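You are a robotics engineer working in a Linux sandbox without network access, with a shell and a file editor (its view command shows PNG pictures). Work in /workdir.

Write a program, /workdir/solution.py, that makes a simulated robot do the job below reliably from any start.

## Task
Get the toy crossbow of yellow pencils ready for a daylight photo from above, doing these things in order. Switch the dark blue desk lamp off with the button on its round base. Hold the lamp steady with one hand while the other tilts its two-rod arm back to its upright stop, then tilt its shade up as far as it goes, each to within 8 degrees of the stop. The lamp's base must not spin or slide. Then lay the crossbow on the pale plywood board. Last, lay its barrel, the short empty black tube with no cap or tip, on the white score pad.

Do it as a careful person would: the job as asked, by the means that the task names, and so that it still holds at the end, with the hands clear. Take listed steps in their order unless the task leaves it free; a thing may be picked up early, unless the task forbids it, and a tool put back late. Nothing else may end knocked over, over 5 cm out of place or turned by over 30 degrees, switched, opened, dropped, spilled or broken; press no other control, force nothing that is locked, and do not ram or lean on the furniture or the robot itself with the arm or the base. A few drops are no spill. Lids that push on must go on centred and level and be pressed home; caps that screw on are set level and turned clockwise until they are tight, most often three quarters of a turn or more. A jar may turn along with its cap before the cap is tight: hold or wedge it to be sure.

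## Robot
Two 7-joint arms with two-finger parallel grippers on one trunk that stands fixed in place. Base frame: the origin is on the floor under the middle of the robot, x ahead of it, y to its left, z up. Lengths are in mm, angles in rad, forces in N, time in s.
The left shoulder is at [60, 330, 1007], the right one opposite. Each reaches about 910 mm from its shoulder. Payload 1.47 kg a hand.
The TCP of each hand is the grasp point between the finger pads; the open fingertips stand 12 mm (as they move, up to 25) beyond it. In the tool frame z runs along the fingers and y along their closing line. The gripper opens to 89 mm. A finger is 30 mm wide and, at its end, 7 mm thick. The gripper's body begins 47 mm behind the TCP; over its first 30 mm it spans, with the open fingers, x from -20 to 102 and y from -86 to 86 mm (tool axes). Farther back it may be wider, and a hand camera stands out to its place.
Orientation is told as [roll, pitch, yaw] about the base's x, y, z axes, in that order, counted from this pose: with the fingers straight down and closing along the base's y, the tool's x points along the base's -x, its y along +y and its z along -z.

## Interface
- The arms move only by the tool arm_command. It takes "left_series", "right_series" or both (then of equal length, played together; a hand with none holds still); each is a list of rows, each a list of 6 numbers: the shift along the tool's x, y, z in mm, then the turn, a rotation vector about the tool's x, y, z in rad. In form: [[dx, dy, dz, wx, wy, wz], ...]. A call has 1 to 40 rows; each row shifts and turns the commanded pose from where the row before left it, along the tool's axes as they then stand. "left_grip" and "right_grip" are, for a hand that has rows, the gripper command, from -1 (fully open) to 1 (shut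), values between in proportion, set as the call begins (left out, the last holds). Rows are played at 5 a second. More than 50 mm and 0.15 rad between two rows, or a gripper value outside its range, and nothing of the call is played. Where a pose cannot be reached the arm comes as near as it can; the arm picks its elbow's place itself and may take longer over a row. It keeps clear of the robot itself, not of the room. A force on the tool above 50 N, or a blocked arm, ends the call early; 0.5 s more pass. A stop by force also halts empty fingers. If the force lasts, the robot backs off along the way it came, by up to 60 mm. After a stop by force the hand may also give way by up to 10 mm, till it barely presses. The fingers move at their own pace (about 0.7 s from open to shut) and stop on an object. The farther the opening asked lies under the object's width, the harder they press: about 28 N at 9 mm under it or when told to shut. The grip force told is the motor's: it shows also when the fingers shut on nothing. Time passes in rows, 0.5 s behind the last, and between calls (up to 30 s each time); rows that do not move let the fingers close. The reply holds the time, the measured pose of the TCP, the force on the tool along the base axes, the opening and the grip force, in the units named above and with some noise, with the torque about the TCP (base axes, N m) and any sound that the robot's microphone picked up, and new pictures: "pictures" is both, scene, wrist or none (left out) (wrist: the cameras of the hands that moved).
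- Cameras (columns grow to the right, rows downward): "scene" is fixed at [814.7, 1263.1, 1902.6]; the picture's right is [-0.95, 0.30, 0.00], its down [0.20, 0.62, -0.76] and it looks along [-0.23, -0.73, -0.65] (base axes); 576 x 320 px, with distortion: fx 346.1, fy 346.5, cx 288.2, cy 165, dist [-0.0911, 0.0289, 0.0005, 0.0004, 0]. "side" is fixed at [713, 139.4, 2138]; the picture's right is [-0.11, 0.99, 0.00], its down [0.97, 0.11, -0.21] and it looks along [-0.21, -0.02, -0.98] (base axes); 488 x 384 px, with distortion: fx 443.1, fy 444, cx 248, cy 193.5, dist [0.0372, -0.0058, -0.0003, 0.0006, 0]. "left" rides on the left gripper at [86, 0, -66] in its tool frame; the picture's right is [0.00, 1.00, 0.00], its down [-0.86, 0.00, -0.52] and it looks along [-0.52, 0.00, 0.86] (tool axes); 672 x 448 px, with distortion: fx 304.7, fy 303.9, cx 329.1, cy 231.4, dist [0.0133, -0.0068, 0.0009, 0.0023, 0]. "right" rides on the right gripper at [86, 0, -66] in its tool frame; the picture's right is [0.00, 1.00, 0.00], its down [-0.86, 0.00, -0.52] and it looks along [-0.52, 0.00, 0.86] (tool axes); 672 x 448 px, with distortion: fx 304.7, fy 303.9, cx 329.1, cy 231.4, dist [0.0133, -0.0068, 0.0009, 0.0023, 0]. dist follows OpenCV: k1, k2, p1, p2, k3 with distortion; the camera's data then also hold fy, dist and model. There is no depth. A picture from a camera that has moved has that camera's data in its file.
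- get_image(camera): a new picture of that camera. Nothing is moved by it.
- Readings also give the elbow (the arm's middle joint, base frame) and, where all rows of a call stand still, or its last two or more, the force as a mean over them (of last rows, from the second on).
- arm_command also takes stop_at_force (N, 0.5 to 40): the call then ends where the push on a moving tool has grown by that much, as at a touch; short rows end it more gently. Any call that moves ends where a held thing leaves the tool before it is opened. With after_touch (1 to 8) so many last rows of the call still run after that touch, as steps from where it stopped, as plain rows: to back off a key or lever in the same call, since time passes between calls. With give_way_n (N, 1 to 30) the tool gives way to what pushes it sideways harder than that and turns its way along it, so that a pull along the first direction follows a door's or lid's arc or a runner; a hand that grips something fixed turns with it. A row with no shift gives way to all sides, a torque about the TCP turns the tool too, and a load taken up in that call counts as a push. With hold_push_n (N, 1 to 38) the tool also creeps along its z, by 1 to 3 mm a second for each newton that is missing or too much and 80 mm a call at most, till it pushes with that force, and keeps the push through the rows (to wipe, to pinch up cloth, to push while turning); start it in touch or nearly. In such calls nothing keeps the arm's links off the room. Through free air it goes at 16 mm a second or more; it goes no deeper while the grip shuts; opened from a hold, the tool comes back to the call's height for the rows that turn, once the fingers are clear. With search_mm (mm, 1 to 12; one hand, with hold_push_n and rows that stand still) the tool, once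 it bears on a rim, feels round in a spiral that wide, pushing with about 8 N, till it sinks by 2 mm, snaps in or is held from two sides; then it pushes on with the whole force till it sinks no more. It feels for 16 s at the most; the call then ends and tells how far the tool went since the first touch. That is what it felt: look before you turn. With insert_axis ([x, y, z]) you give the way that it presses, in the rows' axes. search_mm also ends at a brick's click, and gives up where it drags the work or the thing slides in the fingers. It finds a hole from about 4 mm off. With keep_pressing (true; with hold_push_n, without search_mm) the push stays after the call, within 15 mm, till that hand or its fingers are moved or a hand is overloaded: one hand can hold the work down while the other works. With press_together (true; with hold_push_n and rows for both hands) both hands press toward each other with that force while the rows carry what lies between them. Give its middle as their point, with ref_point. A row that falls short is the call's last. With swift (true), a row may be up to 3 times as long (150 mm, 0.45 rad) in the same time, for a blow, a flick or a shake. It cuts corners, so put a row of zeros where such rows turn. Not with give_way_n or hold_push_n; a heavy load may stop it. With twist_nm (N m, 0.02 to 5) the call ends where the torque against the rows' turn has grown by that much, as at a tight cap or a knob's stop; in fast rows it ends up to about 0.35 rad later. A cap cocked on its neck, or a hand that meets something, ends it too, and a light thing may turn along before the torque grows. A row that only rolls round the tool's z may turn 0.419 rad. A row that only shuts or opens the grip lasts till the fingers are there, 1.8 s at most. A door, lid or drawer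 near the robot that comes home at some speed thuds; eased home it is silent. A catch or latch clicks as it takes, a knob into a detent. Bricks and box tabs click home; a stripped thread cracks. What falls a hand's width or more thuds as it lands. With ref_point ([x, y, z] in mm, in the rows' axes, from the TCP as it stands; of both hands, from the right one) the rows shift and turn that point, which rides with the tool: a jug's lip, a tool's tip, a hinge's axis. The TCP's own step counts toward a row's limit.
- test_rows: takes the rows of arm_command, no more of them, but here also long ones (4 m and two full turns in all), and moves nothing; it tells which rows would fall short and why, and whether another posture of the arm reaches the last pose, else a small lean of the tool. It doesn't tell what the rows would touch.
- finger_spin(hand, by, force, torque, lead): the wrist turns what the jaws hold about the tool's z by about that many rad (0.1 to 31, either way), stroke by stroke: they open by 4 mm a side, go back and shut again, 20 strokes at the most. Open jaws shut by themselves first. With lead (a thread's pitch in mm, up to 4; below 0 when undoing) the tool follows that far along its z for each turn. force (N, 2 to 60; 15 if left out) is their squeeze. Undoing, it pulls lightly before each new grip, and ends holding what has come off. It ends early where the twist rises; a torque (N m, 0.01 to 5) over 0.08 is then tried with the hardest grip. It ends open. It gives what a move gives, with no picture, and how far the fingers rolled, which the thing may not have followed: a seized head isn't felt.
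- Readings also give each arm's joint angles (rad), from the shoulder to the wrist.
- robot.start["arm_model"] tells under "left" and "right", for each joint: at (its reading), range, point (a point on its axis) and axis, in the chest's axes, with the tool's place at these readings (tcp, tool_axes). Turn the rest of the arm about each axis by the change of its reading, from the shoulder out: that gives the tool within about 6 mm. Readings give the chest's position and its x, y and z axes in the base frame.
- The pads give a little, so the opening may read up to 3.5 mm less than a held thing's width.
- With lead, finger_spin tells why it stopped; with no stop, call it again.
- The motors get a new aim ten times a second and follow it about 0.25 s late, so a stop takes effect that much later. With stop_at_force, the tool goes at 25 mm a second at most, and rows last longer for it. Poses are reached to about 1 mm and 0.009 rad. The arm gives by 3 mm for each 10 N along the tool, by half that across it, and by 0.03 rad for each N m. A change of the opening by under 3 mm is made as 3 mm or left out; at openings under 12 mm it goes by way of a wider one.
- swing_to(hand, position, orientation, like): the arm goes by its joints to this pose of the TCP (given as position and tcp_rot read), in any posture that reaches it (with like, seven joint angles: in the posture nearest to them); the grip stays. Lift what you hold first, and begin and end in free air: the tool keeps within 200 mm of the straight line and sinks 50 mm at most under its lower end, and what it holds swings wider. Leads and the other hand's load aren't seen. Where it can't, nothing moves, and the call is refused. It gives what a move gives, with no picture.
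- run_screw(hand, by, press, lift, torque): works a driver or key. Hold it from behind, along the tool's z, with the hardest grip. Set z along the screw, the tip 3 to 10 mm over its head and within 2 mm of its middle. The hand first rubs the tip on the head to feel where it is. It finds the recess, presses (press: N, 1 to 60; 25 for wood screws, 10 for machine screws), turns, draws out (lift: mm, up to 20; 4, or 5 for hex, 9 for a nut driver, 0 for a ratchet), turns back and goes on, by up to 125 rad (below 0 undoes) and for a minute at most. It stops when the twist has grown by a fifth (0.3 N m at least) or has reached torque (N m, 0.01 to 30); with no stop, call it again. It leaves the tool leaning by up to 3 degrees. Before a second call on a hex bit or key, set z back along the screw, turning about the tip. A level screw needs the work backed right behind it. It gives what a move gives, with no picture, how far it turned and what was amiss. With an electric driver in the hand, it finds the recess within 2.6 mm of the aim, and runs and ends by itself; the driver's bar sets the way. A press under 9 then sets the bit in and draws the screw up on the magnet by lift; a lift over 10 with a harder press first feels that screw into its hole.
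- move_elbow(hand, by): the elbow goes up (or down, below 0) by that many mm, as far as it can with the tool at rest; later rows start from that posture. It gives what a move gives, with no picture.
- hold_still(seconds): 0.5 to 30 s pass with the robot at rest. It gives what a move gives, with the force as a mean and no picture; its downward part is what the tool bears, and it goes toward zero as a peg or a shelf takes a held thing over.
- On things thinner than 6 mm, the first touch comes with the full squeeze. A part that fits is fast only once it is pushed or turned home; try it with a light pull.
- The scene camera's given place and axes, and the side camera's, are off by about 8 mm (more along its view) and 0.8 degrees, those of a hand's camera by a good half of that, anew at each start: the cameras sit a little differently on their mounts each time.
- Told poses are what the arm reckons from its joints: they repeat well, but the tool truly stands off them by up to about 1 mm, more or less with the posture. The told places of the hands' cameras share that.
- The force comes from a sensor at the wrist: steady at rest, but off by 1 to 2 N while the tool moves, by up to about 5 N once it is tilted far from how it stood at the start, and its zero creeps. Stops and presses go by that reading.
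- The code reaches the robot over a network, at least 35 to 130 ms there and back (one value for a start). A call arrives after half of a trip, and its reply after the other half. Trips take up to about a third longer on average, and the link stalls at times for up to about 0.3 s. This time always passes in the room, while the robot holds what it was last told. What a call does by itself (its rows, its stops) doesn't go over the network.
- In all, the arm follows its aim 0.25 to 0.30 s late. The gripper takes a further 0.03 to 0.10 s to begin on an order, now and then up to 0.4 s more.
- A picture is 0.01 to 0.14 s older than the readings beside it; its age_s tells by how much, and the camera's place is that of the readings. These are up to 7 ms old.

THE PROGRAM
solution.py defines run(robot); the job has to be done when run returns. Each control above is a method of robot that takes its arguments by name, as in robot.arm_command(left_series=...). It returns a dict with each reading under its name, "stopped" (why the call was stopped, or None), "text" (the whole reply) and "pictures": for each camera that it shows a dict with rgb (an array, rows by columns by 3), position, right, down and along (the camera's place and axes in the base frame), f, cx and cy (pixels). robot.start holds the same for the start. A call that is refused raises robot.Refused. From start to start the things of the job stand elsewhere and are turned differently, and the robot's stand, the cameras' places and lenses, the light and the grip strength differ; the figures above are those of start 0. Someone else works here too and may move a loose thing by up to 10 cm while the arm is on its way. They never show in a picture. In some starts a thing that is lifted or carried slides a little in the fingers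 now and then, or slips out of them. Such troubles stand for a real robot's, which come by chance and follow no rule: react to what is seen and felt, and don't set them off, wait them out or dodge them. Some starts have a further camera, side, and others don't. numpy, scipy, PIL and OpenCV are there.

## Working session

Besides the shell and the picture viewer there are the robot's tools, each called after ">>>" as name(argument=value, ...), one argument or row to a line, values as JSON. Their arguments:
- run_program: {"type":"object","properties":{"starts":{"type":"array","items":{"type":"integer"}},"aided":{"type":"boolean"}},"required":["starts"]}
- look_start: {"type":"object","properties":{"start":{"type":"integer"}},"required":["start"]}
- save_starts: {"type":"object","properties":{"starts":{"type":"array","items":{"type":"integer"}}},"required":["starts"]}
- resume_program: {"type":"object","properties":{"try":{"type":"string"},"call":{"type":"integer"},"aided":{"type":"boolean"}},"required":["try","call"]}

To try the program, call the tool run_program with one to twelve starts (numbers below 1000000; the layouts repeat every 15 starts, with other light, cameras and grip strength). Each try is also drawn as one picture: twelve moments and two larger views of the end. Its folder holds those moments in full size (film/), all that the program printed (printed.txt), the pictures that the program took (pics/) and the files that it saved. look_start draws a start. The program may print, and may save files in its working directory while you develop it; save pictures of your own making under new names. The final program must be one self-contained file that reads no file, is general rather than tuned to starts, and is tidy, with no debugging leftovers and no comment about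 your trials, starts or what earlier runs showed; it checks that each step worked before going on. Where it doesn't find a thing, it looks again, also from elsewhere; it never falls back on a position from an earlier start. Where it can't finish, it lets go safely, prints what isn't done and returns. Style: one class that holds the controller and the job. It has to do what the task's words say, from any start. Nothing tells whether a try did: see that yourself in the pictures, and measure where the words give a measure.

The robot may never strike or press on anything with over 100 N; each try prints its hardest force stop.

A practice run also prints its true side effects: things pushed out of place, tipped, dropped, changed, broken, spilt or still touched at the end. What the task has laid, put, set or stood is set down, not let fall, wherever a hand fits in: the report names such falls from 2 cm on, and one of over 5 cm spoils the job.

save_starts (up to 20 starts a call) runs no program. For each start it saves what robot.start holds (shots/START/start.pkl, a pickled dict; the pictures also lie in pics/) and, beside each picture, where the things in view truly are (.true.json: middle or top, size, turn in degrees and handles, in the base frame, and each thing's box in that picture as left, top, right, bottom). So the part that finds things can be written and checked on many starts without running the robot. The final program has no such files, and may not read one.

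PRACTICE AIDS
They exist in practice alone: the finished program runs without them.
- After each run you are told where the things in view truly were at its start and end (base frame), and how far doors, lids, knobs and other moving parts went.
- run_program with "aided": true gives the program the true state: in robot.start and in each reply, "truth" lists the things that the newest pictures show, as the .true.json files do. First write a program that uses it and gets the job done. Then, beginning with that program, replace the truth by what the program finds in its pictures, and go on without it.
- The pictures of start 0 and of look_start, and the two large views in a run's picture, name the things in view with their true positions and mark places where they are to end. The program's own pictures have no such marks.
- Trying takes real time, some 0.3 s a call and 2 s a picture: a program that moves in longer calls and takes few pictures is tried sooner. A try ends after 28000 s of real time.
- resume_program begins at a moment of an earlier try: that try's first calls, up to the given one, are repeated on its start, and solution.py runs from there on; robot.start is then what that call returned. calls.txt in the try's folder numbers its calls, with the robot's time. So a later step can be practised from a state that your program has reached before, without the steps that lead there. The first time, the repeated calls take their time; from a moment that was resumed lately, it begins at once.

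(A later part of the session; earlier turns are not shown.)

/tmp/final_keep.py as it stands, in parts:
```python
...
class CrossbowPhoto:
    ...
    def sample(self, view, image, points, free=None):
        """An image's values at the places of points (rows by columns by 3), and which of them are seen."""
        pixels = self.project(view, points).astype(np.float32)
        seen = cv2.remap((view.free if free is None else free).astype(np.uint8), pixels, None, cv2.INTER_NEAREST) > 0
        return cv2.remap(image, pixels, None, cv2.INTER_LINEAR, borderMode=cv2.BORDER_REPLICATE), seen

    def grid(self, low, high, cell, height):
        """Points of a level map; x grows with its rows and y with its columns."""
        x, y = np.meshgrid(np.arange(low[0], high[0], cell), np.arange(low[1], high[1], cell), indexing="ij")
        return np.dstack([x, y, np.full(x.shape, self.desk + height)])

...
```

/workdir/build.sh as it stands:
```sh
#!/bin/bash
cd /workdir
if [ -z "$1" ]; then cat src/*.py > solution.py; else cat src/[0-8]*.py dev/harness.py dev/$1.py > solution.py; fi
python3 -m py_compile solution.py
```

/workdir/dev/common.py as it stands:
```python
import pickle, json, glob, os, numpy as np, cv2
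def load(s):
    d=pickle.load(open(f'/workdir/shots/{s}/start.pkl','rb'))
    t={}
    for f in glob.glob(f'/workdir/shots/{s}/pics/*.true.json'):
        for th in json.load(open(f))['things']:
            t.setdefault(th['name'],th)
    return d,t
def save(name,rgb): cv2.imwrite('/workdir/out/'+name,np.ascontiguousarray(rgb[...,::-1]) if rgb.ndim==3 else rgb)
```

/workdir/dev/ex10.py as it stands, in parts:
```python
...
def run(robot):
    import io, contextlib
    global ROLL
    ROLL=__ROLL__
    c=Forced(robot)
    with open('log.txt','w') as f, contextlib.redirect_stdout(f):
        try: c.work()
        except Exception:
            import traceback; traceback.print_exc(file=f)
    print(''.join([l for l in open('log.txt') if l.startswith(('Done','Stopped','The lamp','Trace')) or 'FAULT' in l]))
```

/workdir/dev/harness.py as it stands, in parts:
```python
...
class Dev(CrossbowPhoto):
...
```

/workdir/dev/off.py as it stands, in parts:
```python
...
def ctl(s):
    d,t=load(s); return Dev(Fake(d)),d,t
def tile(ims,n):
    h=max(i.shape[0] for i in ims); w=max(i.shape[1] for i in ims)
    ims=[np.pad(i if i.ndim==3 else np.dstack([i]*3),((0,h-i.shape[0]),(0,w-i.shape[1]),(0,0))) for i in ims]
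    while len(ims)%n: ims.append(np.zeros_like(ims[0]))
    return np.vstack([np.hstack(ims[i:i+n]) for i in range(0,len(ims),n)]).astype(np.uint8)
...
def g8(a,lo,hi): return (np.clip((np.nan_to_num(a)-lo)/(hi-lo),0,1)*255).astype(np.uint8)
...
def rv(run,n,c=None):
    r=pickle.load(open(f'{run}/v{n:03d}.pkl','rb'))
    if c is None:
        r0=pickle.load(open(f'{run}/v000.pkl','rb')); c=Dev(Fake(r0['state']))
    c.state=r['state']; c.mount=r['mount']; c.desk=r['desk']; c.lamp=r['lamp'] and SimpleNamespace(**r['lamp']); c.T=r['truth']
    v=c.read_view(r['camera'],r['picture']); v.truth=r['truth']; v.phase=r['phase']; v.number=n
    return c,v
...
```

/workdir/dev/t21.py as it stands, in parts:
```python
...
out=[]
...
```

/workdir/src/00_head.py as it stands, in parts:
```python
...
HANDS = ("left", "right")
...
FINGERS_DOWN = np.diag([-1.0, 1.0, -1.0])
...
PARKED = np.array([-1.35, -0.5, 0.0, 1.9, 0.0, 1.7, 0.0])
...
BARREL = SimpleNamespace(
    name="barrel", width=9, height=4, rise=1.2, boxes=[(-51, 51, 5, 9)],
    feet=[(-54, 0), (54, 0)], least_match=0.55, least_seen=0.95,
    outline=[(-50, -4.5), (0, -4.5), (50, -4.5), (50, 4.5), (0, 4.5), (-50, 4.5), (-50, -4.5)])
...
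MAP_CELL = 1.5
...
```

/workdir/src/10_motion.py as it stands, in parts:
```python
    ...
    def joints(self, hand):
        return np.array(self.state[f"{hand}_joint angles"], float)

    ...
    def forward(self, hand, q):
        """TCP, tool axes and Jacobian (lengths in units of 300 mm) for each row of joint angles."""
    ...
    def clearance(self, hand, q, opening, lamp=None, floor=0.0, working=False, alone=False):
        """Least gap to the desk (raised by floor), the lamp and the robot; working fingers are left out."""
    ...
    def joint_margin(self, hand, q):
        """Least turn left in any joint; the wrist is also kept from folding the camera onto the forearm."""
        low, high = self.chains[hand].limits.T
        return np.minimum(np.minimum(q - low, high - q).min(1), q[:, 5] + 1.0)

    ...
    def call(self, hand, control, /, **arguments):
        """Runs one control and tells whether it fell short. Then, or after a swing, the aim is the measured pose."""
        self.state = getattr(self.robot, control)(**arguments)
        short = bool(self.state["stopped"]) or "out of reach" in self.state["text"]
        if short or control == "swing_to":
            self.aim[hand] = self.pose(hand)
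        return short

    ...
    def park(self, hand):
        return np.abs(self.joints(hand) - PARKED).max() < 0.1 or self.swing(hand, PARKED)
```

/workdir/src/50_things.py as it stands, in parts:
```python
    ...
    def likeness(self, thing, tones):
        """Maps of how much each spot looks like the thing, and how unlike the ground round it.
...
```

View /tmp/c.png

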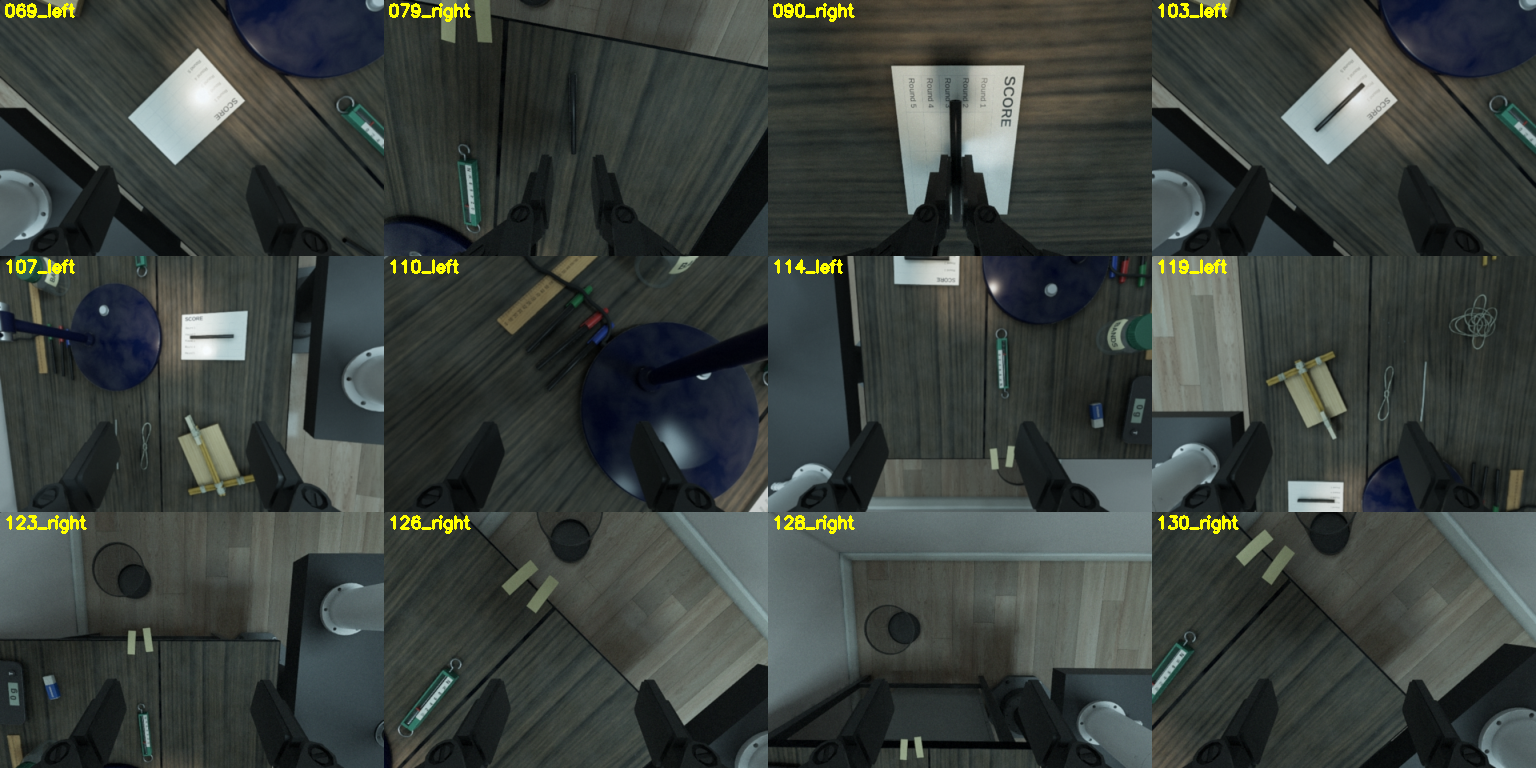

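```bash
cd /workdir && sed -n '/def likeness/,/def find(/p' src/50_things.py; cd dev && cat > t24.py <<'E'
from off import *
Dev.note=lambda *a:None
c,v=rv('/workdir/runs/029_start243899',20)
low=np.array([388-90.,236-70.]); g=c.grid(low,low+(180,140),MAP_CELL,6+4).swapaxes(0,1)
tones,seen=c.sample(v,v.tones,g,v.free)
a,b=c.likeness(BARREL,tones*seen[...,None])
ims=[g8(a,0,1),g8(b,0,1)]+[g8(tones[...,k],*np.percentile(tones[...,k],[0.2,99.8])) for k in range(3)]
print([np.percentile(tones[...,k],[0.2,50,99.8]) for k in range(3)])
cv2.imwrite('/tmp/c.png',cv2.resize(tile(ims,3),None,fx=4,fy=4,interpolation=cv2.INTER_NEAREST))
r=a.shape[0]//2
np.set_printoptions(precision=2,suppress=True,linewidth=200)
print('like',a[r-1:r+3,20:100:4].max(0)); print('tones',tones[r+1,20:100:6].T)
E
python3 t24.py
```

```text
    def likeness(self, thing, tones):
        """Maps of how much each spot looks like the thing, and how unlike the ground round it.

        The barrel is a colder black than the desk's grain and shorter than its seams; colour beside it is a pen's cap.
        """
        light, blue, red = np.moveaxis(tones, -1, 0)
        if thing is BARREL:
            black, red = self.against_ground(6 * blue - light), self.against_ground(red)
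            coloured = np.maximum(self.ramp(np.abs(red), 0.1, 0.2), self.ramp(blue, 0.35, 0.5))
            cold = self.ramp(ndimage.gaussian_filter(blue, 1), 0.025, 0.075)
            own = cv2.morphologyEx(self.ramp(black, 0.3, 0.7) * cold * (1 - coloured), cv2.MORPH_CLOSE, np.ones((3, 3)))
            seams = cv2.morphologyEx(own, cv2.MORPH_OPEN, np.ones((100, 1)), borderValue=0)
            seams = cv2.dilate(seams, np.ones((3, 3)))
            return np.maximum(own - 0.7 * seams, 0), np.maximum(own - seams, 2 * coloured)
        if thing is CROSSBOW:
            yellow = self.ramp(-blue, 0.17, 0.37) * self.ramp(light, -0.2, 0.1)
            own = cv2.morphologyEx(yellow, cv2.MORPH_CLOSE, np.ones((7, 7)))
        elif thing is BOARD:
            own = self.ramp(light, 0.25, 0.55) * self.ramp(-blue, 0.0, 0.06)
        else:
            own = self.ramp(light, 0.4, 0.7) * self.ramp(blue, -0.06, 0.0)
        return own, own

    @staticmethod
    def stencil(thing):
        """Pairs of points just inside and just outside each edge of a thing's outline, as complex numbers."""
        corners = np.array([complex(*corner) for corner in thing.outline])[:, None, None]
        edges = np.diff(corners, axis=0)
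        points, inward = corners[:-1] + edges * np.linspace(0.15, 0.85, 6)[:, None], 1j * edges / np.abs(edges)
        steps = np.array([2, 4 + thing.width / 30, 7 + thing.width / 10])
        inside, outside = points + inward * np.minimum(steps, thing.width / 3), points - inward * steps
        return np.array([inside, outside]).reshape(2, len(edges), -1)

    def find(self, thing, view, near, reach, level=0.0, covers=()):
[array([-0.27,  1.  ,  1.27]), array([-0.22,  0.01,  0.15]), array([-0.11,  0.04,  0.18])]
like [0.   0.   1.   1.   1.   1.   1.   1.   1.   0.27 0.   0.   0.   0.   0.   0.   0.   0.   0.   0.  ]
tones [[ 1.05  0.71 -0.06  0.2   0.23 -0.01 -0.18 -0.    0.14  0.15  0.22  0.14  0.11  1.2 ]
 [ 0.09  0.11  0.14  0.14  0.13  0.12  0.05 -0.04 -0.09 -0.1  -0.09 -0.09 -0.09  0.  ]
 [-0.03 -0.04 -0.08 -0.08 -0.08 -0.06  0.    0.07  0.11  0.13  0.12  0.11  0.11  0.07]]
```

View /tmp/c.png

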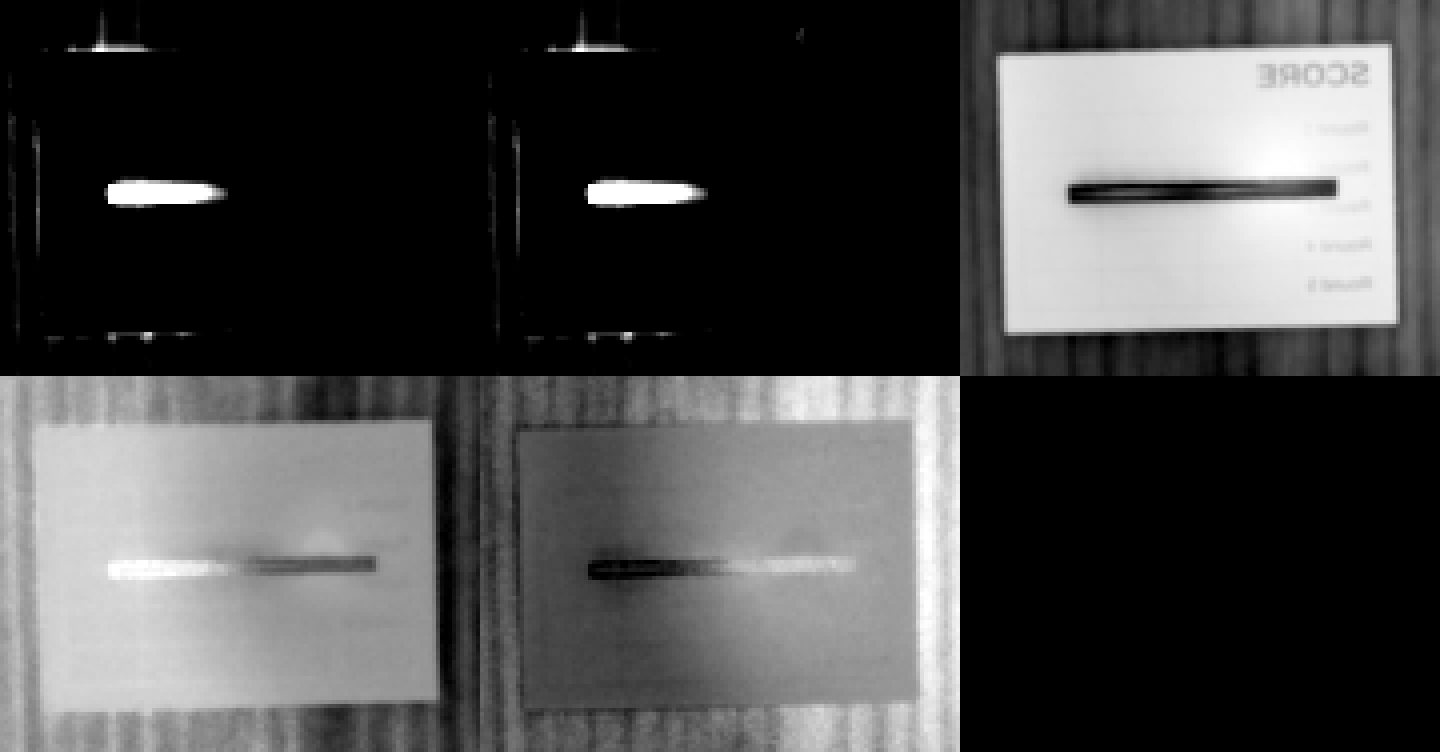

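```bash
cd /workdir && sed -i '/def switch_off(self): pass/d' dev/ex10.py && ./build.sh ex10 && sed -i 's/__ROLL__/16/' solution.py && grep -n "ROLL=" solution.py
```

```text
1410:    ROLL=16
```

>>> run_program(
  starts=[828741,155694,366980,243899],
  aided=true,
)

```text
start 828741: the program ran to its end; ended at 222 s after 107 calls; force stops 0; side effects: none; picture: runs/030_start828741/film.png
truly, at the start (base frame, mm): lamp button middle [660.0, 60.0, 779.0], slid to -0.0 (shut 0.0, open 3.0); desk lamp middle [650.0, 130.0, 863.0], turned -90.0 degrees; lamp arm middle [644.0, 130.0, 1061.0], turned to 15.3 degrees (shut -25.0, open 35.0); lamp head middle [461.0, 131.0, 1161.0], turned to 0.0 degrees (shut -50.0, open 25.0); pencil crossbow middle [628.0, 447.0, 760.0], turned -90.0 degrees; plywood board middle [342.0, 439.0, 756.0], turned -92.0 degrees; pen barrel middle [425.0, -304.0, 754.0], turned -150.0 degrees; score pad middle [333.0, 67.0, 753.0], turned 141.0 degrees
truly, at the end (base frame, mm): lamp button middle [660.0, 60.0, 779.0], slid to -0.0 (shut 0.0, open 3.0); desk lamp middle [650.0, 130.0, 863.0], turned -90.0 degrees; lamp arm middle [644.0, 130.0, 1061.0], turned to 15.3 degrees (shut -25.0, open 35.0); lamp head middle [461.0, 131.0, 1160.0], turned to 0.0 degrees (shut -50.0, open 25.0); pencil crossbow middle [338.0, 424.0, 772.0], turned -90.0 degrees; plywood board middle [342.0, 439.0, 756.0], turned -92.0 degrees; pen barrel middle [333.0, 68.0, 760.0], turned 140.0 degrees; score pad middle [333.0, 67.0, 753.0], turned 141.0 degrees
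truly, parts that move: lamp button slides from 0 (shut) to 3 (open) mm: -0 at the start, -0 to 0.8 on the way, -0 at the end; lamp arm turns from -25 (shut) to 35 (open) degrees: 15.3 at the start, 15.3 to 15.3 on the way, 15.3 at the end; lamp head turns from -50 (shut) to 25 (open) degrees: 0 at the start, 0 to 0 on the way, 0 at the end; clothes peg trigger turns from 0 (shut) to 19 (open) degrees: -0 at the start, -0 to -0 on the way, -0 at the end; spring balance hook slides from 0 (shut) to 62 (open) mm: 0 at the start, 0 to 0 on the way, 0 at the end
[83] FAULT plan crossbow 1 {'flip': 0, 'lean': 0, 'roll': -16}
[100] FAULT closed crossbow 14.5 28.63219320429664 [0.3 0.2 0.4]
[106] FAULT put_down 14.5
[148] FAULT plan barrel 1 {'flip': 3.141592653589793, 'lean': 0, 'roll': -16}
[175] FAULT closed barrel 7.9 27.432193204296595 [ 0.2 -0.4 -0.3]
[183] FAULT put_down 7.9
Done: the lamp is off and tilted back, and the crossbow and its barrel are laid out.

start 155694: the program ran to its end; ended at 257 s after 126 calls; force stops 0; side effects: none; picture: runs/030_start155694/film.png
truly, at the start (base frame, mm): lamp button middle [660.0, 260.0, 779.0], slid to -0.0 (shut 0.0, open 3.0); desk lamp middle [650.0, 330.0, 863.0], turned -90.0 degrees; lamp arm middle [644.0, 330.0, 1061.0], turned to 15.3 degrees (shut -25.0, open 35.0); lamp head middle [461.0, 331.0, 1161.0], turned to 0.0 degrees (shut -50.0, open 25.0); pencil crossbow middle [628.0, 647.0, 760.0], turned -90.0 degrees; plywood board middle [383.0, 641.0, 756.0], turned -13.0 degrees; pen barrel middle [370.0, -118.0, 754.0], turned 171.0 degrees; score pad middle [327.0, 390.0, 753.0], turned 14.0 degrees
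truly, at the end (base frame, mm): lamp button middle [660.0, 260.0, 779.0], slid to -0.0 (shut 0.0, open 3.0); desk lamp middle [650.0, 330.0, 863.0], turned -90.0 degrees; lamp arm middle [639.0, 330.0, 1058.0], turned to 17.9 degrees (shut -25.0, open 35.0); lamp head middle [453.0, 331.0, 1144.0], turned to 2.7 degrees (shut -50.0, open 25.0); pencil crossbow middle [396.0, 636.0, 772.0], turned -12.0 degrees; plywood board middle [383.0, 641.0, 756.0], turned -14.0 degrees; pen barrel middle [327.0, 384.0, 760.0], turned -166.0 degrees; score pad middle [327.0, 390.0, 753.0], turned 14.0 degrees
truly, parts that move: lamp button slides from 0 (shut) to 3 (open) mm: -0 at the start, -0 to 2.3 on the way, -0 at the end; lamp arm turns from -25 (shut) to 35 (open) degrees: 15.3 at the start, 15.3 to 17.9 on the way, 17.9 at the end; lamp head turns from -50 (shut) to 25 (open) degrees: 0 at the start, 0 to 2.7 on the way, 2.7 at the end; clothes peg trigger turns from 0 (shut) to 19 (open) degrees: -0 at the start, -0 to -0 on the way, -0 at the end; spring balance hook slides from 0 (shut) to 62 (open) mm: 0 at the start, 0 to 0 on the way, 0 at the end
[88] FAULT plan crossbow 1 {'flip': 0, 'lean': 0, 'roll': -16}
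[104] FAULT closed crossbow 14.3 28.210815513583725 [ 0.2 -0.2  0.9]
[112] FAULT put_down 14.3
[150] FAULT plan barrel 1 {'flip': 3.141592653589793, 'lean': 0, 'roll': 16}
[173] FAULT closed barrel 8.2 26.810815513583748 [ 0.1  0.  -0.7]
[177] FAULT put_down 8.2
[209] FAULT plan barrel 2 {'flip': 3.141592653589793, 'lean': 0, 'roll': 0}
[229] FAULT closed barrel 8.5 25.510815513583793 [ 0.2  0.  -0.2]
[238] FAULT put_down 8.5
Done: the lamp is off and tilted back, and the crossbow and its barrel are laid out.

start 366980: the program ran to its end; ended at 265 s after 129 calls; force stops 0; side effects: none; picture: runs/030_start366980/film.png
truly, at the start (base frame, mm): lamp button middle [710.0, 110.0, 779.0], slid to -0.0 (shut 0.0, open 3.0); desk lamp middle [700.0, 180.0, 863.0], turned -90.0 degrees; lamp arm middle [694.0, 180.0, 1061.0], turned to 15.3 degrees (shut -25.0, open 35.0); lamp head middle [511.0, 181.0, 1161.0], turned to 0.0 degrees (shut -50.0, open 25.0); pencil crossbow middle [678.0, 497.0, 760.0], turned -90.0 degrees; plywood board middle [372.0, 602.0, 756.0], turned 22.0 degrees; pen barrel middle [517.0, -146.0, 754.0], turned 87.0 degrees; score pad middle [428.0, 247.0, 753.0], turned -127.0 degrees
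truly, at the end (base frame, mm): lamp button middle [710.0, 110.0, 779.0], slid to -0.0 (shut 0.0, open 3.0); desk lamp middle [700.0, 180.0, 863.0], turned -90.0 degrees; lamp arm middle [694.0, 180.0, 1061.0], turned to 15.3 degrees (shut -25.0, open 35.0); lamp head middle [511.0, 181.0, 1160.0], turned to 0.0 degrees (shut -50.0, open 25.0); pencil crossbow middle [391.0, 610.0, 771.0], turned 24.0 degrees; plywood board middle [371.0, 602.0, 756.0], turned 23.0 degrees; pen barrel middle [429.0, 244.0, 760.0], turned 54.0 degrees; score pad middle [428.0, 247.0, 753.0], turned -127.0 degrees
truly, parts that move: lamp button slides from 0 (shut) to 3 (open) mm: -0 at the start, -0 to 1.7 on the way, -0 at the end; lamp arm turns from -25 (shut) to 35 (open) degrees: 15.3 at the start, 15.3 to 15.3 on the way, 15.3 at the end; lamp head turns from -50 (shut) to 25 (open) degrees: 0 at the start, 0 to 0 on the way, 0 at the end; clothes peg trigger turns from 0 (shut) to 19 (open) degrees: -0 at the start, -0 to -0 on the way, -0 at the end; spring balance hook slides from 0 (shut) to 62 (open) mm: 0 at the start, 0 to 0 on the way, 0 at the end; kitchen scale tare button slides from 0 (shut) to 2 (open) mm: -0 at the start, -0 to -0 on the way, -0 at the end
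[83] FAULT plan crossbow 1 {'flip': 0, 'lean': 0, 'roll': -16}
[100] FAULT closed crossbow 14.5 28.580402717193806 [0. 0. 0.]
[110] FAULT put_down 14.5
[160] FAULT plan barrel 1 {'flip': 3.141592653589793, 'lean': 12, 'roll': -16}
[185] FAULT closed barrel 8.0 30.580402717193806 [-0.2 -0.1  0.1]
[189] FAULT put_down 0.0
[207] FAULT plan barrel 2 {'flip': 3.141592653589793, 'lean': 12, 'roll': 0}
[230] FAULT closed barrel 8.3 29.580402717193806 [ 0.  -0.5  0. ]
[237] FAULT put_down 8.0
Done: the lamp is off and tilted back, and the crossbow and its barrel are laid out.

start 243899: the program ran to its end; ended at 226 s after 106 calls; force stops 0; side effects: none; picture: runs/030_start243899/film.png
truly, at the start (base frame, mm): lamp button middle [660.0, 160.0, 779.0], slid to -0.0 (shut 0.0, open 3.0); desk lamp middle [650.0, 230.0, 863.0], turned -90.0 degrees; lamp arm middle [644.0, 230.0, 1061.0], turned to 15.3 degrees (shut -25.0, open 35.0); lamp head middle [461.0, 231.0, 1161.0], turned to 0.0 degrees (shut -50.0, open 25.0); pencil crossbow middle [628.0, 547.0, 760.0], turned -90.0 degrees; plywood board middle [390.0, 531.0, 756.0], turned 114.0 degrees; pen barrel middle [429.0, -160.0, 754.0], turned 102.0 degrees; score pad middle [386.0, 235.0, 753.0], turned 179.0 degrees
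truly, at the end (base frame, mm): lamp button middle [660.0, 160.0, 779.0], slid to -0.0 (shut 0.0, open 3.0); desk lamp middle [650.0, 230.0, 863.0], turned -90.0 degrees; lamp arm middle [644.0, 230.0, 1061.0], turned to 15.3 degrees (shut -25.0, open 35.0); lamp head middle [461.0, 231.0, 1160.0], turned to 0.0 degrees (shut -50.0, open 25.0); pencil crossbow middle [397.0, 515.0, 772.0], turned -64.0 degrees; plywood board middle [390.0, 531.0, 756.0], turned 114.0 degrees; pen barrel middle [382.0, 237.0, 760.0], turned 178.0 degrees; score pad middle [386.0, 235.0, 753.0], turned 178.0 degrees
truly, parts that move: lamp button slides from 0 (shut) to 3 (open) mm: -0 at the start, -0 to 1.8 on the way, -0 at the end; lamp arm turns from -25 (shut) to 35 (open) degrees: 15.3 at the start, 15.3 to 15.3 on the way, 15.3 at the end; lamp head turns from -50 (shut) to 25 (open) degrees: 0 at the start, 0 to 0 on the way, 0 at the end; clothes peg trigger turns from 0 (shut) to 19 (open) degrees: -0 at the start, -0 to -0 on the way, -0 at the end; spring balance hook slides from 0 (shut) to 62 (open) mm: 0 at the start, 0 to 0 on the way, 0 at the end; kitchen scale tare button slides from 0 (shut) to 2 (open) mm: -0 at the start, -0 to -0 on the way, -0 at the end
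[86] FAULT plan crossbow 1 {'flip': 0, 'lean': 0, 'roll': -16}
[102] FAULT closed crossbow 14.4 29.687412990267717 [-0.1 -0.8  0.5]
[109] FAULT put_down 14.4
[151] FAULT plan barrel 1 {'flip': 0, 'lean': 12, 'roll': 16}
[176] FAULT closed barrel 7.7 30.88741299026765 [-0.5  0.4  1.2]
[183] FAULT put_down 6.7
Done: the lamp is off and tilted back, and the crossbow and its barrel are laid out.
```

```bash
cd /workdir && grep -n "FAULT plan barrel 1" -A48 runs/030_start155694/log.txt | cut -c1-230
```

```text
131:[150] FAULT plan barrel 1 {'flip': 3.141592653589793, 'lean': 0, 'roll': 16}
132-    arm l t=153 p=[288.8, 427.8, 926.6] F=[0.3, -0.3, 0.9] w=28.9    
133-[153]   route left 3 0.1s
134-    swi l t=155 p=[365.9, 502.7, 1204.7] F=[-0.1, -0.7, 0.6] w=28.9    dq=0.05
135-    swi l t=156 p=[296.5, 287.7, 1378.4] F=[0.4, -0.5, 2.4] w=28.9    dq=0.00
136-    swi l t=158 p=[462.1, -12.7, 1064.6] F=[-0.4, 0.3, 0.0] w=28.9    dq=0.14
137-    swi l t=160 p=[363.7, -149.3, 872.0] F=[0.1, -0.6, -0.9] w=28.9    dq=0.05
138-    arm l t=161 p=[363.5, -150.0, 871.3] F=[0.6, 0.0, -0.7] w=28.9    
139-    arm l t=162 p=[363.6, -150.0, 871.4] F=[0.5, 0.1, -0.6] w=28.9    
140-[162] sight pick_up v22 barrel (370.6,-119.2,751) yaw 171.5 match 0.84 seen 1.00 | err 0.6 -1.2 yaw 0.5
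141-    arm l t=163 p=[370.1, -125.6, 807.9] F=[0.2, -0.4, -0.7] w=28.9    
142-    arm l t=168 p=[369.5, -126.4, 779.4] F=[0.1, 0.6, 0.1] w=28.9  {'stop_at_force': 2.5} ['stopped in row 22 (left hand): FORCE'] 
143-    arm l t=170 p=[369.4, -126.4, 779.4] F=[-0.1, 0.2, -0.5] w=12.9    
144-    arm l t=171 p=[369.5, -126.6, 777.5] F=[0.2, 0.3, 0.0] w=12.2  {'stop_at_force': 2.5} ['stopped in row 5 (left hand): FORCE'] 
145-    arm l t=173 p=[369.5, -126.6, 777.5] F=[0.1, 0.0, -0.7] w=8.2    
146-[173] FAULT closed barrel 8.2 26.810815513583748 [ 0.1  0.  -0.7]
147-    arm l t=174 p=[369.5, -126.6, 813.4] F=[0.1, -0.4, -0.9] w=8.2    
148-[174] pick_up -> True
149-[174]   choose carry left None 0.0s
150-[174] carry -> False
151-[174] carry_to_plate -> False
152-[174]   choose carry left ('#0 cost -0.26', array([ 0.84,  0.45,  0.14,  1.92, -0.09,  0.78, -2.27])) 0.0s
153-    arm l t=177 p=[368.9, -117.1, 811.3] F=[0.2, 0.1, -0.2] w=8.2    
154-[177] carry -> True
155-[177] FAULT put_down 8.2
156-    arm l t=182 p=[369.0, -116.8, 778.5] F=[-0.1, 0.1, 0.4] w=8.2  {'stop_at_force': 4.0} ['stopped in row 24 (left hand): FORCE'] 
157-    arm l t=184 p=[369.0, -116.8, 778.5] F=[-0.2, 0.2, 0.1] w=29.2    
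158-    arm l t=185 p=[369.0, -117.4, 804.0] F=[0.1, 0.1, -0.1] w=29.2    
159-    arm l t=186 p=[368.5, -116.9, 872.9] F=[0.1, 0.0, -0.2] w=29.2    
160-[186] put_down -> 
161-[186]   route left 3 0.1s
162-    swi l t=188 p=[504.5, 6.2, 1133.4] F=[0.5, -0.2, 0.6] w=29.2    dq=0.03
163-    swi l t=190 p=[497.0, 619.7, 1370.8] F=[0.4, -0.5, -0.2] w=29.2    dq=0.00
164-    swi l t=192 p=[129.1, 638.2, 1180.8] F=[0.1, -0.1, -0.1] w=29.2    dq=0.04
165-[192]   choose look_from right ('#3 cost -0.66', array([ 0.24, -0.08,  0.03,  2.25,  0.38,  1.2 , -2.26])) 0.0s
166-    swi r t=196 p=[444.3, -354.2, 1004.3] F=[-0.3, 0.0, 0.1] w=88.7    dq=0.00
167-    swi r t=197 p=[406.3, -154.9, 926.2] F=[-0.2, 0.3, 0.2] w=88.7    dq=0.06
168-    arm r t=198 p=[406.6, -155.3, 926.9] F=[-0.5, 0.0, 0.1] w=88.7    
169-[198] sight locate v23 barrel (366.1,-114.8,751) yaw 170.7 match 0.85 seen 1.00 | err -1.9 1.2 yaw -0.3
170-    swi r t=202 p=[312.2, -581.6, 1107.6] F=[0.0, 0.3, 0.1] w=88.7    dq=0.02
171-    swi r t=203 p=[128.9, -638.7, 1180.9] F=[0.1, 0.5, 0.3] w=88.7    dq=0.00
172-[203]   choose look_from left ('#7 cost -0.65', array([-0.64, -0.86, -0.09,  2.89,  0.37,  1.11, -1.66])) 0.1s
173-    swi l t=206 p=[287.8, 427.2, 926.6] F=[0.3, -0.3, 1.1] w=29.2    dq=0.03
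174-    arm l t=208 p=[287.9, 427.0, 926.4] F=[0.2, -0.2, 0.8] w=88.7    
175-    arm l t=209 p=[287.9, 427.0, 926.4] F=[0.1, -0.4, 0.9] w=88.7    
176-[209] sight locate v24 score pad (325.8,389.4,751) yaw 14.3 match 1.00 seen 1.00 | err -1.2 -0.6 yaw 0.3
177-[209]   choose plan_move left ('#10 cost -0.30', array([ 0.95,  0.34,  0.02,  1.9 , -0.01,  0.91, -2.33])) 0.1s
178-[209]   choose plan_move right None 0.1s
179-[209] plan_move ('left', {'flip': 3.141592653589793, 'lean': 0, 'roll': 0}, 'cost -0.30')
```

View /workdir/runs/030_start155694/film.png

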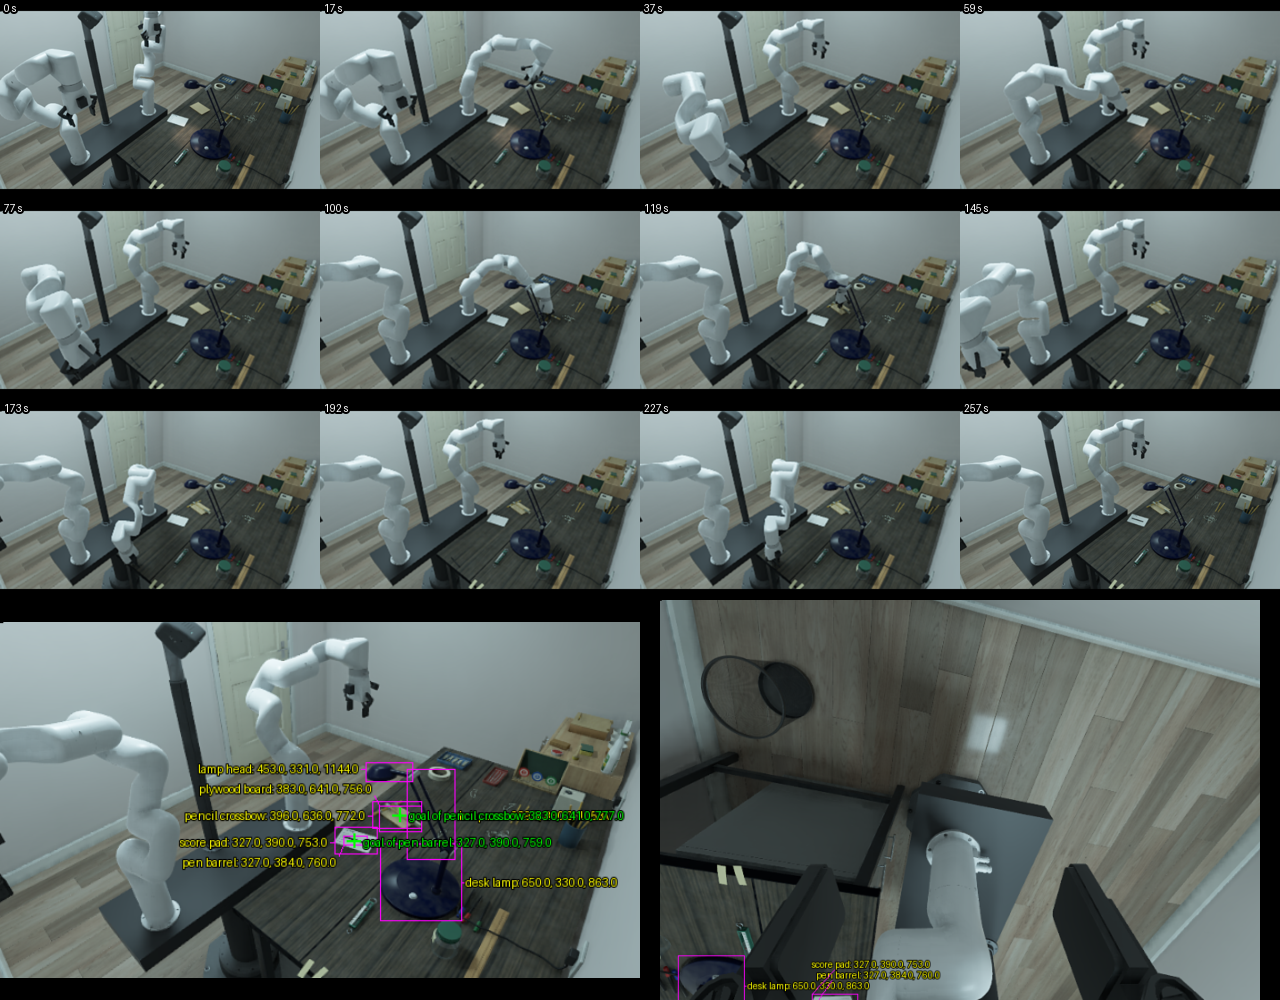

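```bash
cd /workdir && python3 - <<'E'
import pickle,glob
for f in sorted(glob.glob('runs/030_start155694/v[0-9]*.pkl')):
    r=pickle.load(open(f,'rb')); T=r['truth']
    print(f[-8:-4],r['state'].get('clock'),r['camera'],T.get('lamp arm',{}).get('now'),T.get('lamp head',{}).get('now'),end=' | ')
E
echo; sed -n 179,215p runs/030_start155694/log.txt | cut -c1-200
```

```text
v000 0.0 scene 15.3 0.0 | v001 0.0 right 15.3 0.0 | v002 0.0 left 15.3 0.0 | v003 0.0 side 15.3 0.0 | v004 13.2 left 15.3 0.0 | v005 17.3 left 15.3 0.0 | v006 19.7 left 15.3 0.0 | v007 27.8 right 15.3 0.0 | v008 31.9 right 15.3 0.0 | v009 35.2 right 15.3 0.0 | v010 56.4 right 15.3 0.0 | v011 62.1 right 15.3 0.0 | v012 74.6 right 15.3 0.0 | v013 84.9 left 15.3 0.0 | v014 88.2 left 15.3 0.0 | v015 93.4 left 15.3 0.0 | v016 112.0 left 15.3 0.0 | v017 127.5 left 15.3 0.0 | v018 129.6 left 15.3 0.0 | v019 133.2 left 15.3 0.0 | v020 141.2 right 15.3 0.0 | v021 150.2 left 15.3 0.0 | v022 161.5 left 15.3 0.0 | v023 198.1 right 15.3 0.0 | v024 208.6 left 15.3 0.0 | v025 219.9 left 17.9 2.7 | v026 238.0 left 17.9 2.7 | v027 251.3 left 17.9 2.7 | v028 253.4 left 17.9 2.7 | 
[209] plan_move ('left', {'flip': 3.141592653589793, 'lean': 0, 'roll': 0}, 'cost -0.30')
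[209] FAULT plan barrel 2 {'flip': 3.141592653589793, 'lean': 0, 'roll': 0}
    arm l t=211 p=[287.9, 427.0, 926.4] F=[0.2, -0.4, 1.0] w=28.9    
[211]   route left 2 0.0s
    swi l t=213 p=[344.0, 423.0, 1373.7] F=[0.1, -0.5, 2.0] w=28.9    dq=1.17
    swi l t=216 p=[501.9, 76.2, 1041.5] F=[0.4, 0.3, 1.0] w=28.9    dq=0.03
    swi l t=218 p=[365.8, -114.0, 870.3] F=[0.1, 0.4, -0.1] w=28.9    dq=0.05
    arm l t=219 p=[366.7, -115.6, 870.6] F=[0.1, 0.0, -0.3] w=28.9    
    arm l t=220 p=[366.7, -115.5, 870.6] F=[0.1, 0.1, -0.3] w=28.9    
[220] sight pick_up v25 barrel (368.7,-116.7,751) yaw 170.7 match 0.84 seen 1.00 | err 0.7 -0.7 yaw -0.3
    arm l t=222 p=[369.1, -117.6, 803.6] F=[0.2, 0.2, -0.3] w=28.9    
    arm l t=227 p=[369.0, -117.4, 775.4] F=[0.0, -0.3, 0.1] w=28.9  {'stop_at_force': 2.5} ['stopped in row 21 (left hand): FORCE'] 
    arm l t=227 p=[368.7, -117.3, 776.2] F=[0.2, 0.0, 0.0] w=28.9    
    arm l t=229 p=[368.7, -117.3, 776.2] F=[0.2, 0.0, -0.2] w=8.5    
[229] FAULT closed barrel 8.5 25.510815513583793 [ 0.2  0.  -0.2]
    arm l t=231 p=[368.5, -117.5, 812.4] F=[-0.4, 0.1, -0.2] w=8.5    
[231] pick_up -> True
[231]   choose carry left ('#0 cost 0.14', array([ 0.77,  0.15,  0.05,  2.36, -0.01,  0.63, -2.36])) 0.0s
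    arm l t=237 p=[326.8, 389.5, 810.3] F=[0.4, 0.1, -0.3] w=8.5    
[237] carry -> True
    arm l t=238 p=[326.6, 389.7, 810.1] F=[0.1, -0.1, -0.2] w=8.5    
[238] sight carry_to_plate v26 score pad (326.5,389.8,751) yaw 15.2 match 0.97 seen 0.69 | err -0.5 -0.2 yaw 1.2
[238] carry_to_plate -> True
[238] FAULT put_down 8.5
    arm l t=243 p=[327.1, 389.6, 782.3] F=[0.1, 0.1, -0.1] w=8.5  {'stop_at_force': 4.0} ['stopped in row 21 (left hand): FORCE'] 
    arm l t=244 p=[327.1, 389.6, 782.3] F=[-0.1, 0.1, -0.6] w=28.6    
    arm l t=246 p=[326.8, 389.5, 807.3] F=[0.4, 0.0, -0.2] w=28.6    
    arm l t=247 p=[326.1, 389.8, 876.9] F=[0.2, 0.0, -0.2] w=28.6    
[247] put_down -> 
[247]   choose look_from left ('#6 cost -0.76', array([-0.71, -0.39,  0.06,  2.54,  0.36,  1.26, -2.38])) 0.1s
    swi l t=249 p=[326.9, 443.2, 926.3] F=[0.1, -0.2, 0.7] w=28.6    dq=0.05
    arm l t=250 p=[327.2, 442.8, 926.3] F=[0.2, -0.1, 0.7] w=88.4    
    arm l t=251 p=[327.2, 442.8, 926.3] F=[0.1, 0.0, 0.8] w=88.4    
[251] sight locate v27 barrel (326.5,384.3,757) yaw 14.3 match 0.95 seen 1.00 | err -0.5 0.3 yaw 0.3
[251]   choose look_from left ('#6 cost -0.70', array([-0.87, -0.4 ,  0.21,  2.54,  0.4 ,  1.29, -2.43])) 0.0s
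    swi l t=253 p=[325.3, 442.6, 926.0] F=[-0.1, -0.1, 1.1] w=88.4    dq=0.01
    arm l t=253 p=[325.5, 442.7, 926.2] F=[0.1, -0.1, 1.1] w=88.4    
```

```bash
cd /workdir && python3 - <<'E'
import glob,re,numpy as np
d=[]
for f in sorted(glob.glob('runs/*/log.txt')):
    L=open(f).read().split('\n')
    for i,l in enumerate(L):
        m=re.search(r'dq=([\d.]+)',l)
        if m:
            d.append(float(m.group(1)))
            if d[-1]>0.4: print(f[5:-8],l.strip()[:130],'<<',next((x.strip()[:60] for x in L[i-1::-1] if not x.startswith('    ')),''))
d=np.array(d); print(len(d),np.percentile(d,[50,90,99,99.9]),[(t,int((d>t).sum())) for t in (.15,.2,.3,.4,.6,1)])
E
```

```text
009_start0 swi l t=9 p=[407.6, 347.9, 1364.5] F=[-0.1, -0.1, 0.0] w=88.8    dq=2.09 << [0]   route left 2 0.0s
009_start3 swi l t=9 p=[333.4, 346.7, 1370.0] F=[0.0, -0.4, 0.2] w=88.8    dq=1.98 << [0]   route left 2 0.0s
010_start20 swi l t=5 p=[378.9, 238.1, 1360.0] F=[0.1, 0.4, 0.2] w=88.8    dq=0.65 << [0]   route left 2 0.0s
011_start27 swi l t=5 p=[407.0, 337.3, 1362.6] F=[0.4, 0.5, 1.1] w=88.8    dq=0.48 << [0]   route left 2 0.0s
012_start101 swi l t=7 p=[410.2, 341.9, 1365.6] F=[-0.5, 0.1, -0.2] w=88.9    dq=0.98 << [0]   route left 2 0.0s
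013_start41 swi l t=8 p=[406.2, 339.5, 1364.1] F=[-0.3, 0.6, -0.3] w=88.7    dq=1.01 << [0]   route left 2 0.0s
014_start31 swi l t=183 p=[328.6, 514.3, 1427.0] F=[-0.7, -0.3, -0.2] w=88.5    dq=2.56 << [177]   route left 2 0.2s
014_start31 swi l t=188 p=[-157.7, 394.8, 1709.6] F=[-0.7, -0.2, -0.3] w=88.5    dq=1.71 << [177]   route left 2 0.2s
014_start31 swi l t=203 p=[377.0, 339.6, 1476.2] F=[-0.6, -0.1, -0.1] w=88.5    dq=2.92 << [195]   route left 4 0.1s
014_start38 swi r t=236 p=[392.8, -222.7, 1341.9] F=[-0.7, -0.6, -0.9] w=28.8    dq=0.45 << [232]   route right 3 0.2s
014_start38 swi r t=316 p=[650.9, -222.5, 1572.8] F=[-1.1, -2.2, -0.7] w=88.4    dq=0.44 << [311]   route right 2 0.5s
014_start41 swi l t=7 p=[406.1, 339.9, 1364.1] F=[0.0, 0.4, -0.3] w=88.7    dq=1.01 << [0]   route left 2 0.0s
015_start48 swi l t=153 p=[230.2, 564.6, 1531.8] F=[0.2, -0.3, 1.1] w=0.0 hold=[0. 0. 0.] [-0.5 -1.  25.1]   dq=1.24 << [148]   route left 4 0.1s
016_start303 swi l t=162 p=[233.3, 564.7, 1531.1] F=[-0.1, -0.4, 0.0] w=0.0 hold=[0. 0. 0.] [-0.5  0.5 25.2]   dq=1.22 << [156]   route left 4 0.1s
029_start243899 swi l t=6 p=[407.0, 329.9, 1365.5] F=[0.0, -0.1, -0.4] w=88.8    dq=0.44 << [0]   route left 2 0.0s
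029_start366980 swi l t=6 p=[380.2, 244.1, 1357.4] F=[-0.3, -0.3, -0.1] w=88.7    dq=0.62 << [0]   route left 2 0.0s
030_start155694 swi l t=213 p=[344.0, 423.0, 1373.7] F=[0.1, -0.5, 2.0] w=28.9    dq=1.17 << [211]   route left 2 0.0s
030_start243899 swi l t=6 p=[406.8, 330.1, 1365.1] F=[0.0, -0.1, -0.8] w=88.8    dq=0.43 << [0]   route left 2 0.0s
030_start243899 swi l t=209 p=[294.4, 242.7, 1287.9] F=[0.1, -0.7, -1.1] w=88.3    dq=2.64 << [203]   route left 2 0.1s
030_start243899 swi l t=211 p=[285.9, 249.4, 1555.9] F=[0.6, 0.6, -2.8] w=88.3    dq=1.65 << [203]   route left 2 0.1s
030_start366980 swi l t=5 p=[379.7, 244.0, 1357.4] F=[-0.4, -0.3, -0.1] w=88.7    dq=0.62 << [0]   route left 2 0.0s
030_start828741 swi l t=216 p=[54.7, 218.4, 1557.9] F=[0.1, -0.1, 0.5] w=88.8    dq=0.49 << [211]   route left 2 0.4s
3364 [0.03    0.09    0.3137  2.05007] [(0.15, 130), (0.2, 81), (0.3, 36), (0.4, 22), (0.6, 16), (1, 12)]
```

```bash
cd /workdir && cat > dev/ex11.py <<'E'

def run(robot):
    c=Dev(robot); c.verbose=False; c.note=lambda *a:None; rng=np.random.default_rng(int(robot.start['left_position'][0])); out=[]
    hand='left'; c.park('right'); c.park('left')
    while len(out)<160:
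        q=np.array([-1.2,-0.1,0,1.4,0,1.5,0])+rng.normal(size=7)*[.5,.35,.5,.55,.7,.7,.6]
        if rng.uniform()<.3: q[1]=rng.normal()*.08
        tcp,tool,J=c.forward(hand,q[None])
        if c.joint_margin(hand,q[None])[0]<.1 or tcp[0,0]>330 or tcp[0,1]>800 or tcp[0,2]<1150: continue
        path=np.linspace(c.joints(hand),q,20)
        if c.clearance(hand,path,88.8,floor=250).min()<50 or c.forward(hand,path)[0][:,0].max()>350: continue
        turned=Rotation.from_matrix(tool[0]@FINGERS_DOWN.T).as_euler('xyz')
        try: c.call(hand,'swing_to',hand=hand,position=tcp[0].tolist(),orientation=turned.tolist(),like=q.tolist())
        except robot.Refused: continue
        out.append(np.r_[q,c.joints(hand),np.linalg.svd(J[0],compute_uv=False)[-1]])
    np.save('swings.npy',np.array(out))
E
./build.sh ex11
```

```text
(no output)
```

>>> run_program(
  starts=[0,3],
  aided=true,
)

```text
start 0: the simulator could not run this start; take another

start 3: the simulator could not run this start; take another
```

```bash
cd /workdir && cp /tmp/final_keep.py solution.py; python3 - <<'E'
import glob,numpy as np
np.set_printoptions(precision=2,suppress=True,linewidth=200)
A=np.vstack([np.load(f) for f in glob.glob('runs/031_*/swings.npy')]); q,r,ag=A[:,:7],A[:,7:14],A[:,14]
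d=np.abs(r-q).max(1); print(len(d),np.percentile(d,[50,90,99]))
for i in np.argsort(-d)[:28]: print('%.2f'%d[i],q[i],(r-q)[i],'ag %.3f'%ag[i])
for lo,hi in ((0,.02),(.02,.05),(.05,.1),(.1,.15),(.15,.2),(.2,.3),(.3,2)):
    m=(np.abs(q[:,1])>=lo)&(np.abs(q[:,1])<hi); print('q1',lo,hi,m.sum(),np.percentile(d[m],[50,90,100]))
E
```

```text
Traceback (most recent call last):
  File "<stdin>", line 3, in <module>
ValueError: need at least one array to concatenate
```

```bash
cd /workdir; ls runs | tail -4; ls -la runs/031_* 2>/dev/null | head -30; free -m | head -2; df -h /workdir | tail -1; cd dev && cat > /tmp/p.py <<'E'
import sys; sys.path.insert(0,'/workdir/dev')
from off import *
c,d,t=ctl(0); c.state=dict(c.state)
for h in HANDS: c.state[h+'_joint angles']=PARKED
rng=np.random.default_rng(0); hand='left'; n=0; ok=0
while ok<160 and n<20000:
    n+=1
    q=np.array([-1.2,-0.1,0,1.4,0,1.5,0])+rng.normal(size=7)*[.5,.35,.5,.55,.7,.7,.6]
    tcp,tool,J=c.forward(hand,q[None])
    if c.joint_margin(hand,q[None])[0]<.1 or tcp[0,0]>330 or tcp[0,1]>800 or tcp[0,2]<1150: continue
    path=np.linspace(c.joints(hand),q,20)
    if c.clearance(hand,path,88.8,floor=250).min()<50 or c.forward(hand,path)[0][:,0].max()>350: continue
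    ok+=1; c.state['left_joint angles']=q
print(n,ok,c.clearance(hand,PARKED[None],88.8,floor=250))
E
timeout 200 python3 /tmp/p.py
```

```text
030_start366980
030_start828741
031_start0
031_start3
runs/031_start0:
total 96
drwxr-xr-x   4 agent agent  4096 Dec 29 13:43 .
drwxr-xr-x 106 agent agent  4096 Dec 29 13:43 ..
drwxr-xr-x   2 agent agent  4096 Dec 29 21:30 .link
drwxr-xr-x   2 agent agent  4096 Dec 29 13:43 pics
-rw-r--r--   1 agent agent     0 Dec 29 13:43 printed.txt
-rw-r--r--   1 agent agent 79694 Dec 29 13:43 solution.py

runs/031_start3:
total 96
drwxr-xr-x   4 agent agent  4096 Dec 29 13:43 .
drwxr-xr-x 106 agent agent  4096 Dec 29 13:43 ..
drwxr-xr-x   2 agent agent  4096 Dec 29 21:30 .link
drwxr-xr-x   2 agent agent  4096 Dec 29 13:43 pics
-rw-r--r--   1 agent agent     0 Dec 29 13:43 printed.txt
-rw-r--r--   1 agent agent 79694 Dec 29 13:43 solution.py
               total        used        free      shared  buff/cache   available
Mem:            3984         363        3481          13         373        3621
/dev/vda        252G  5.1G   77G   7% /
20000 0 [-78.1]
```

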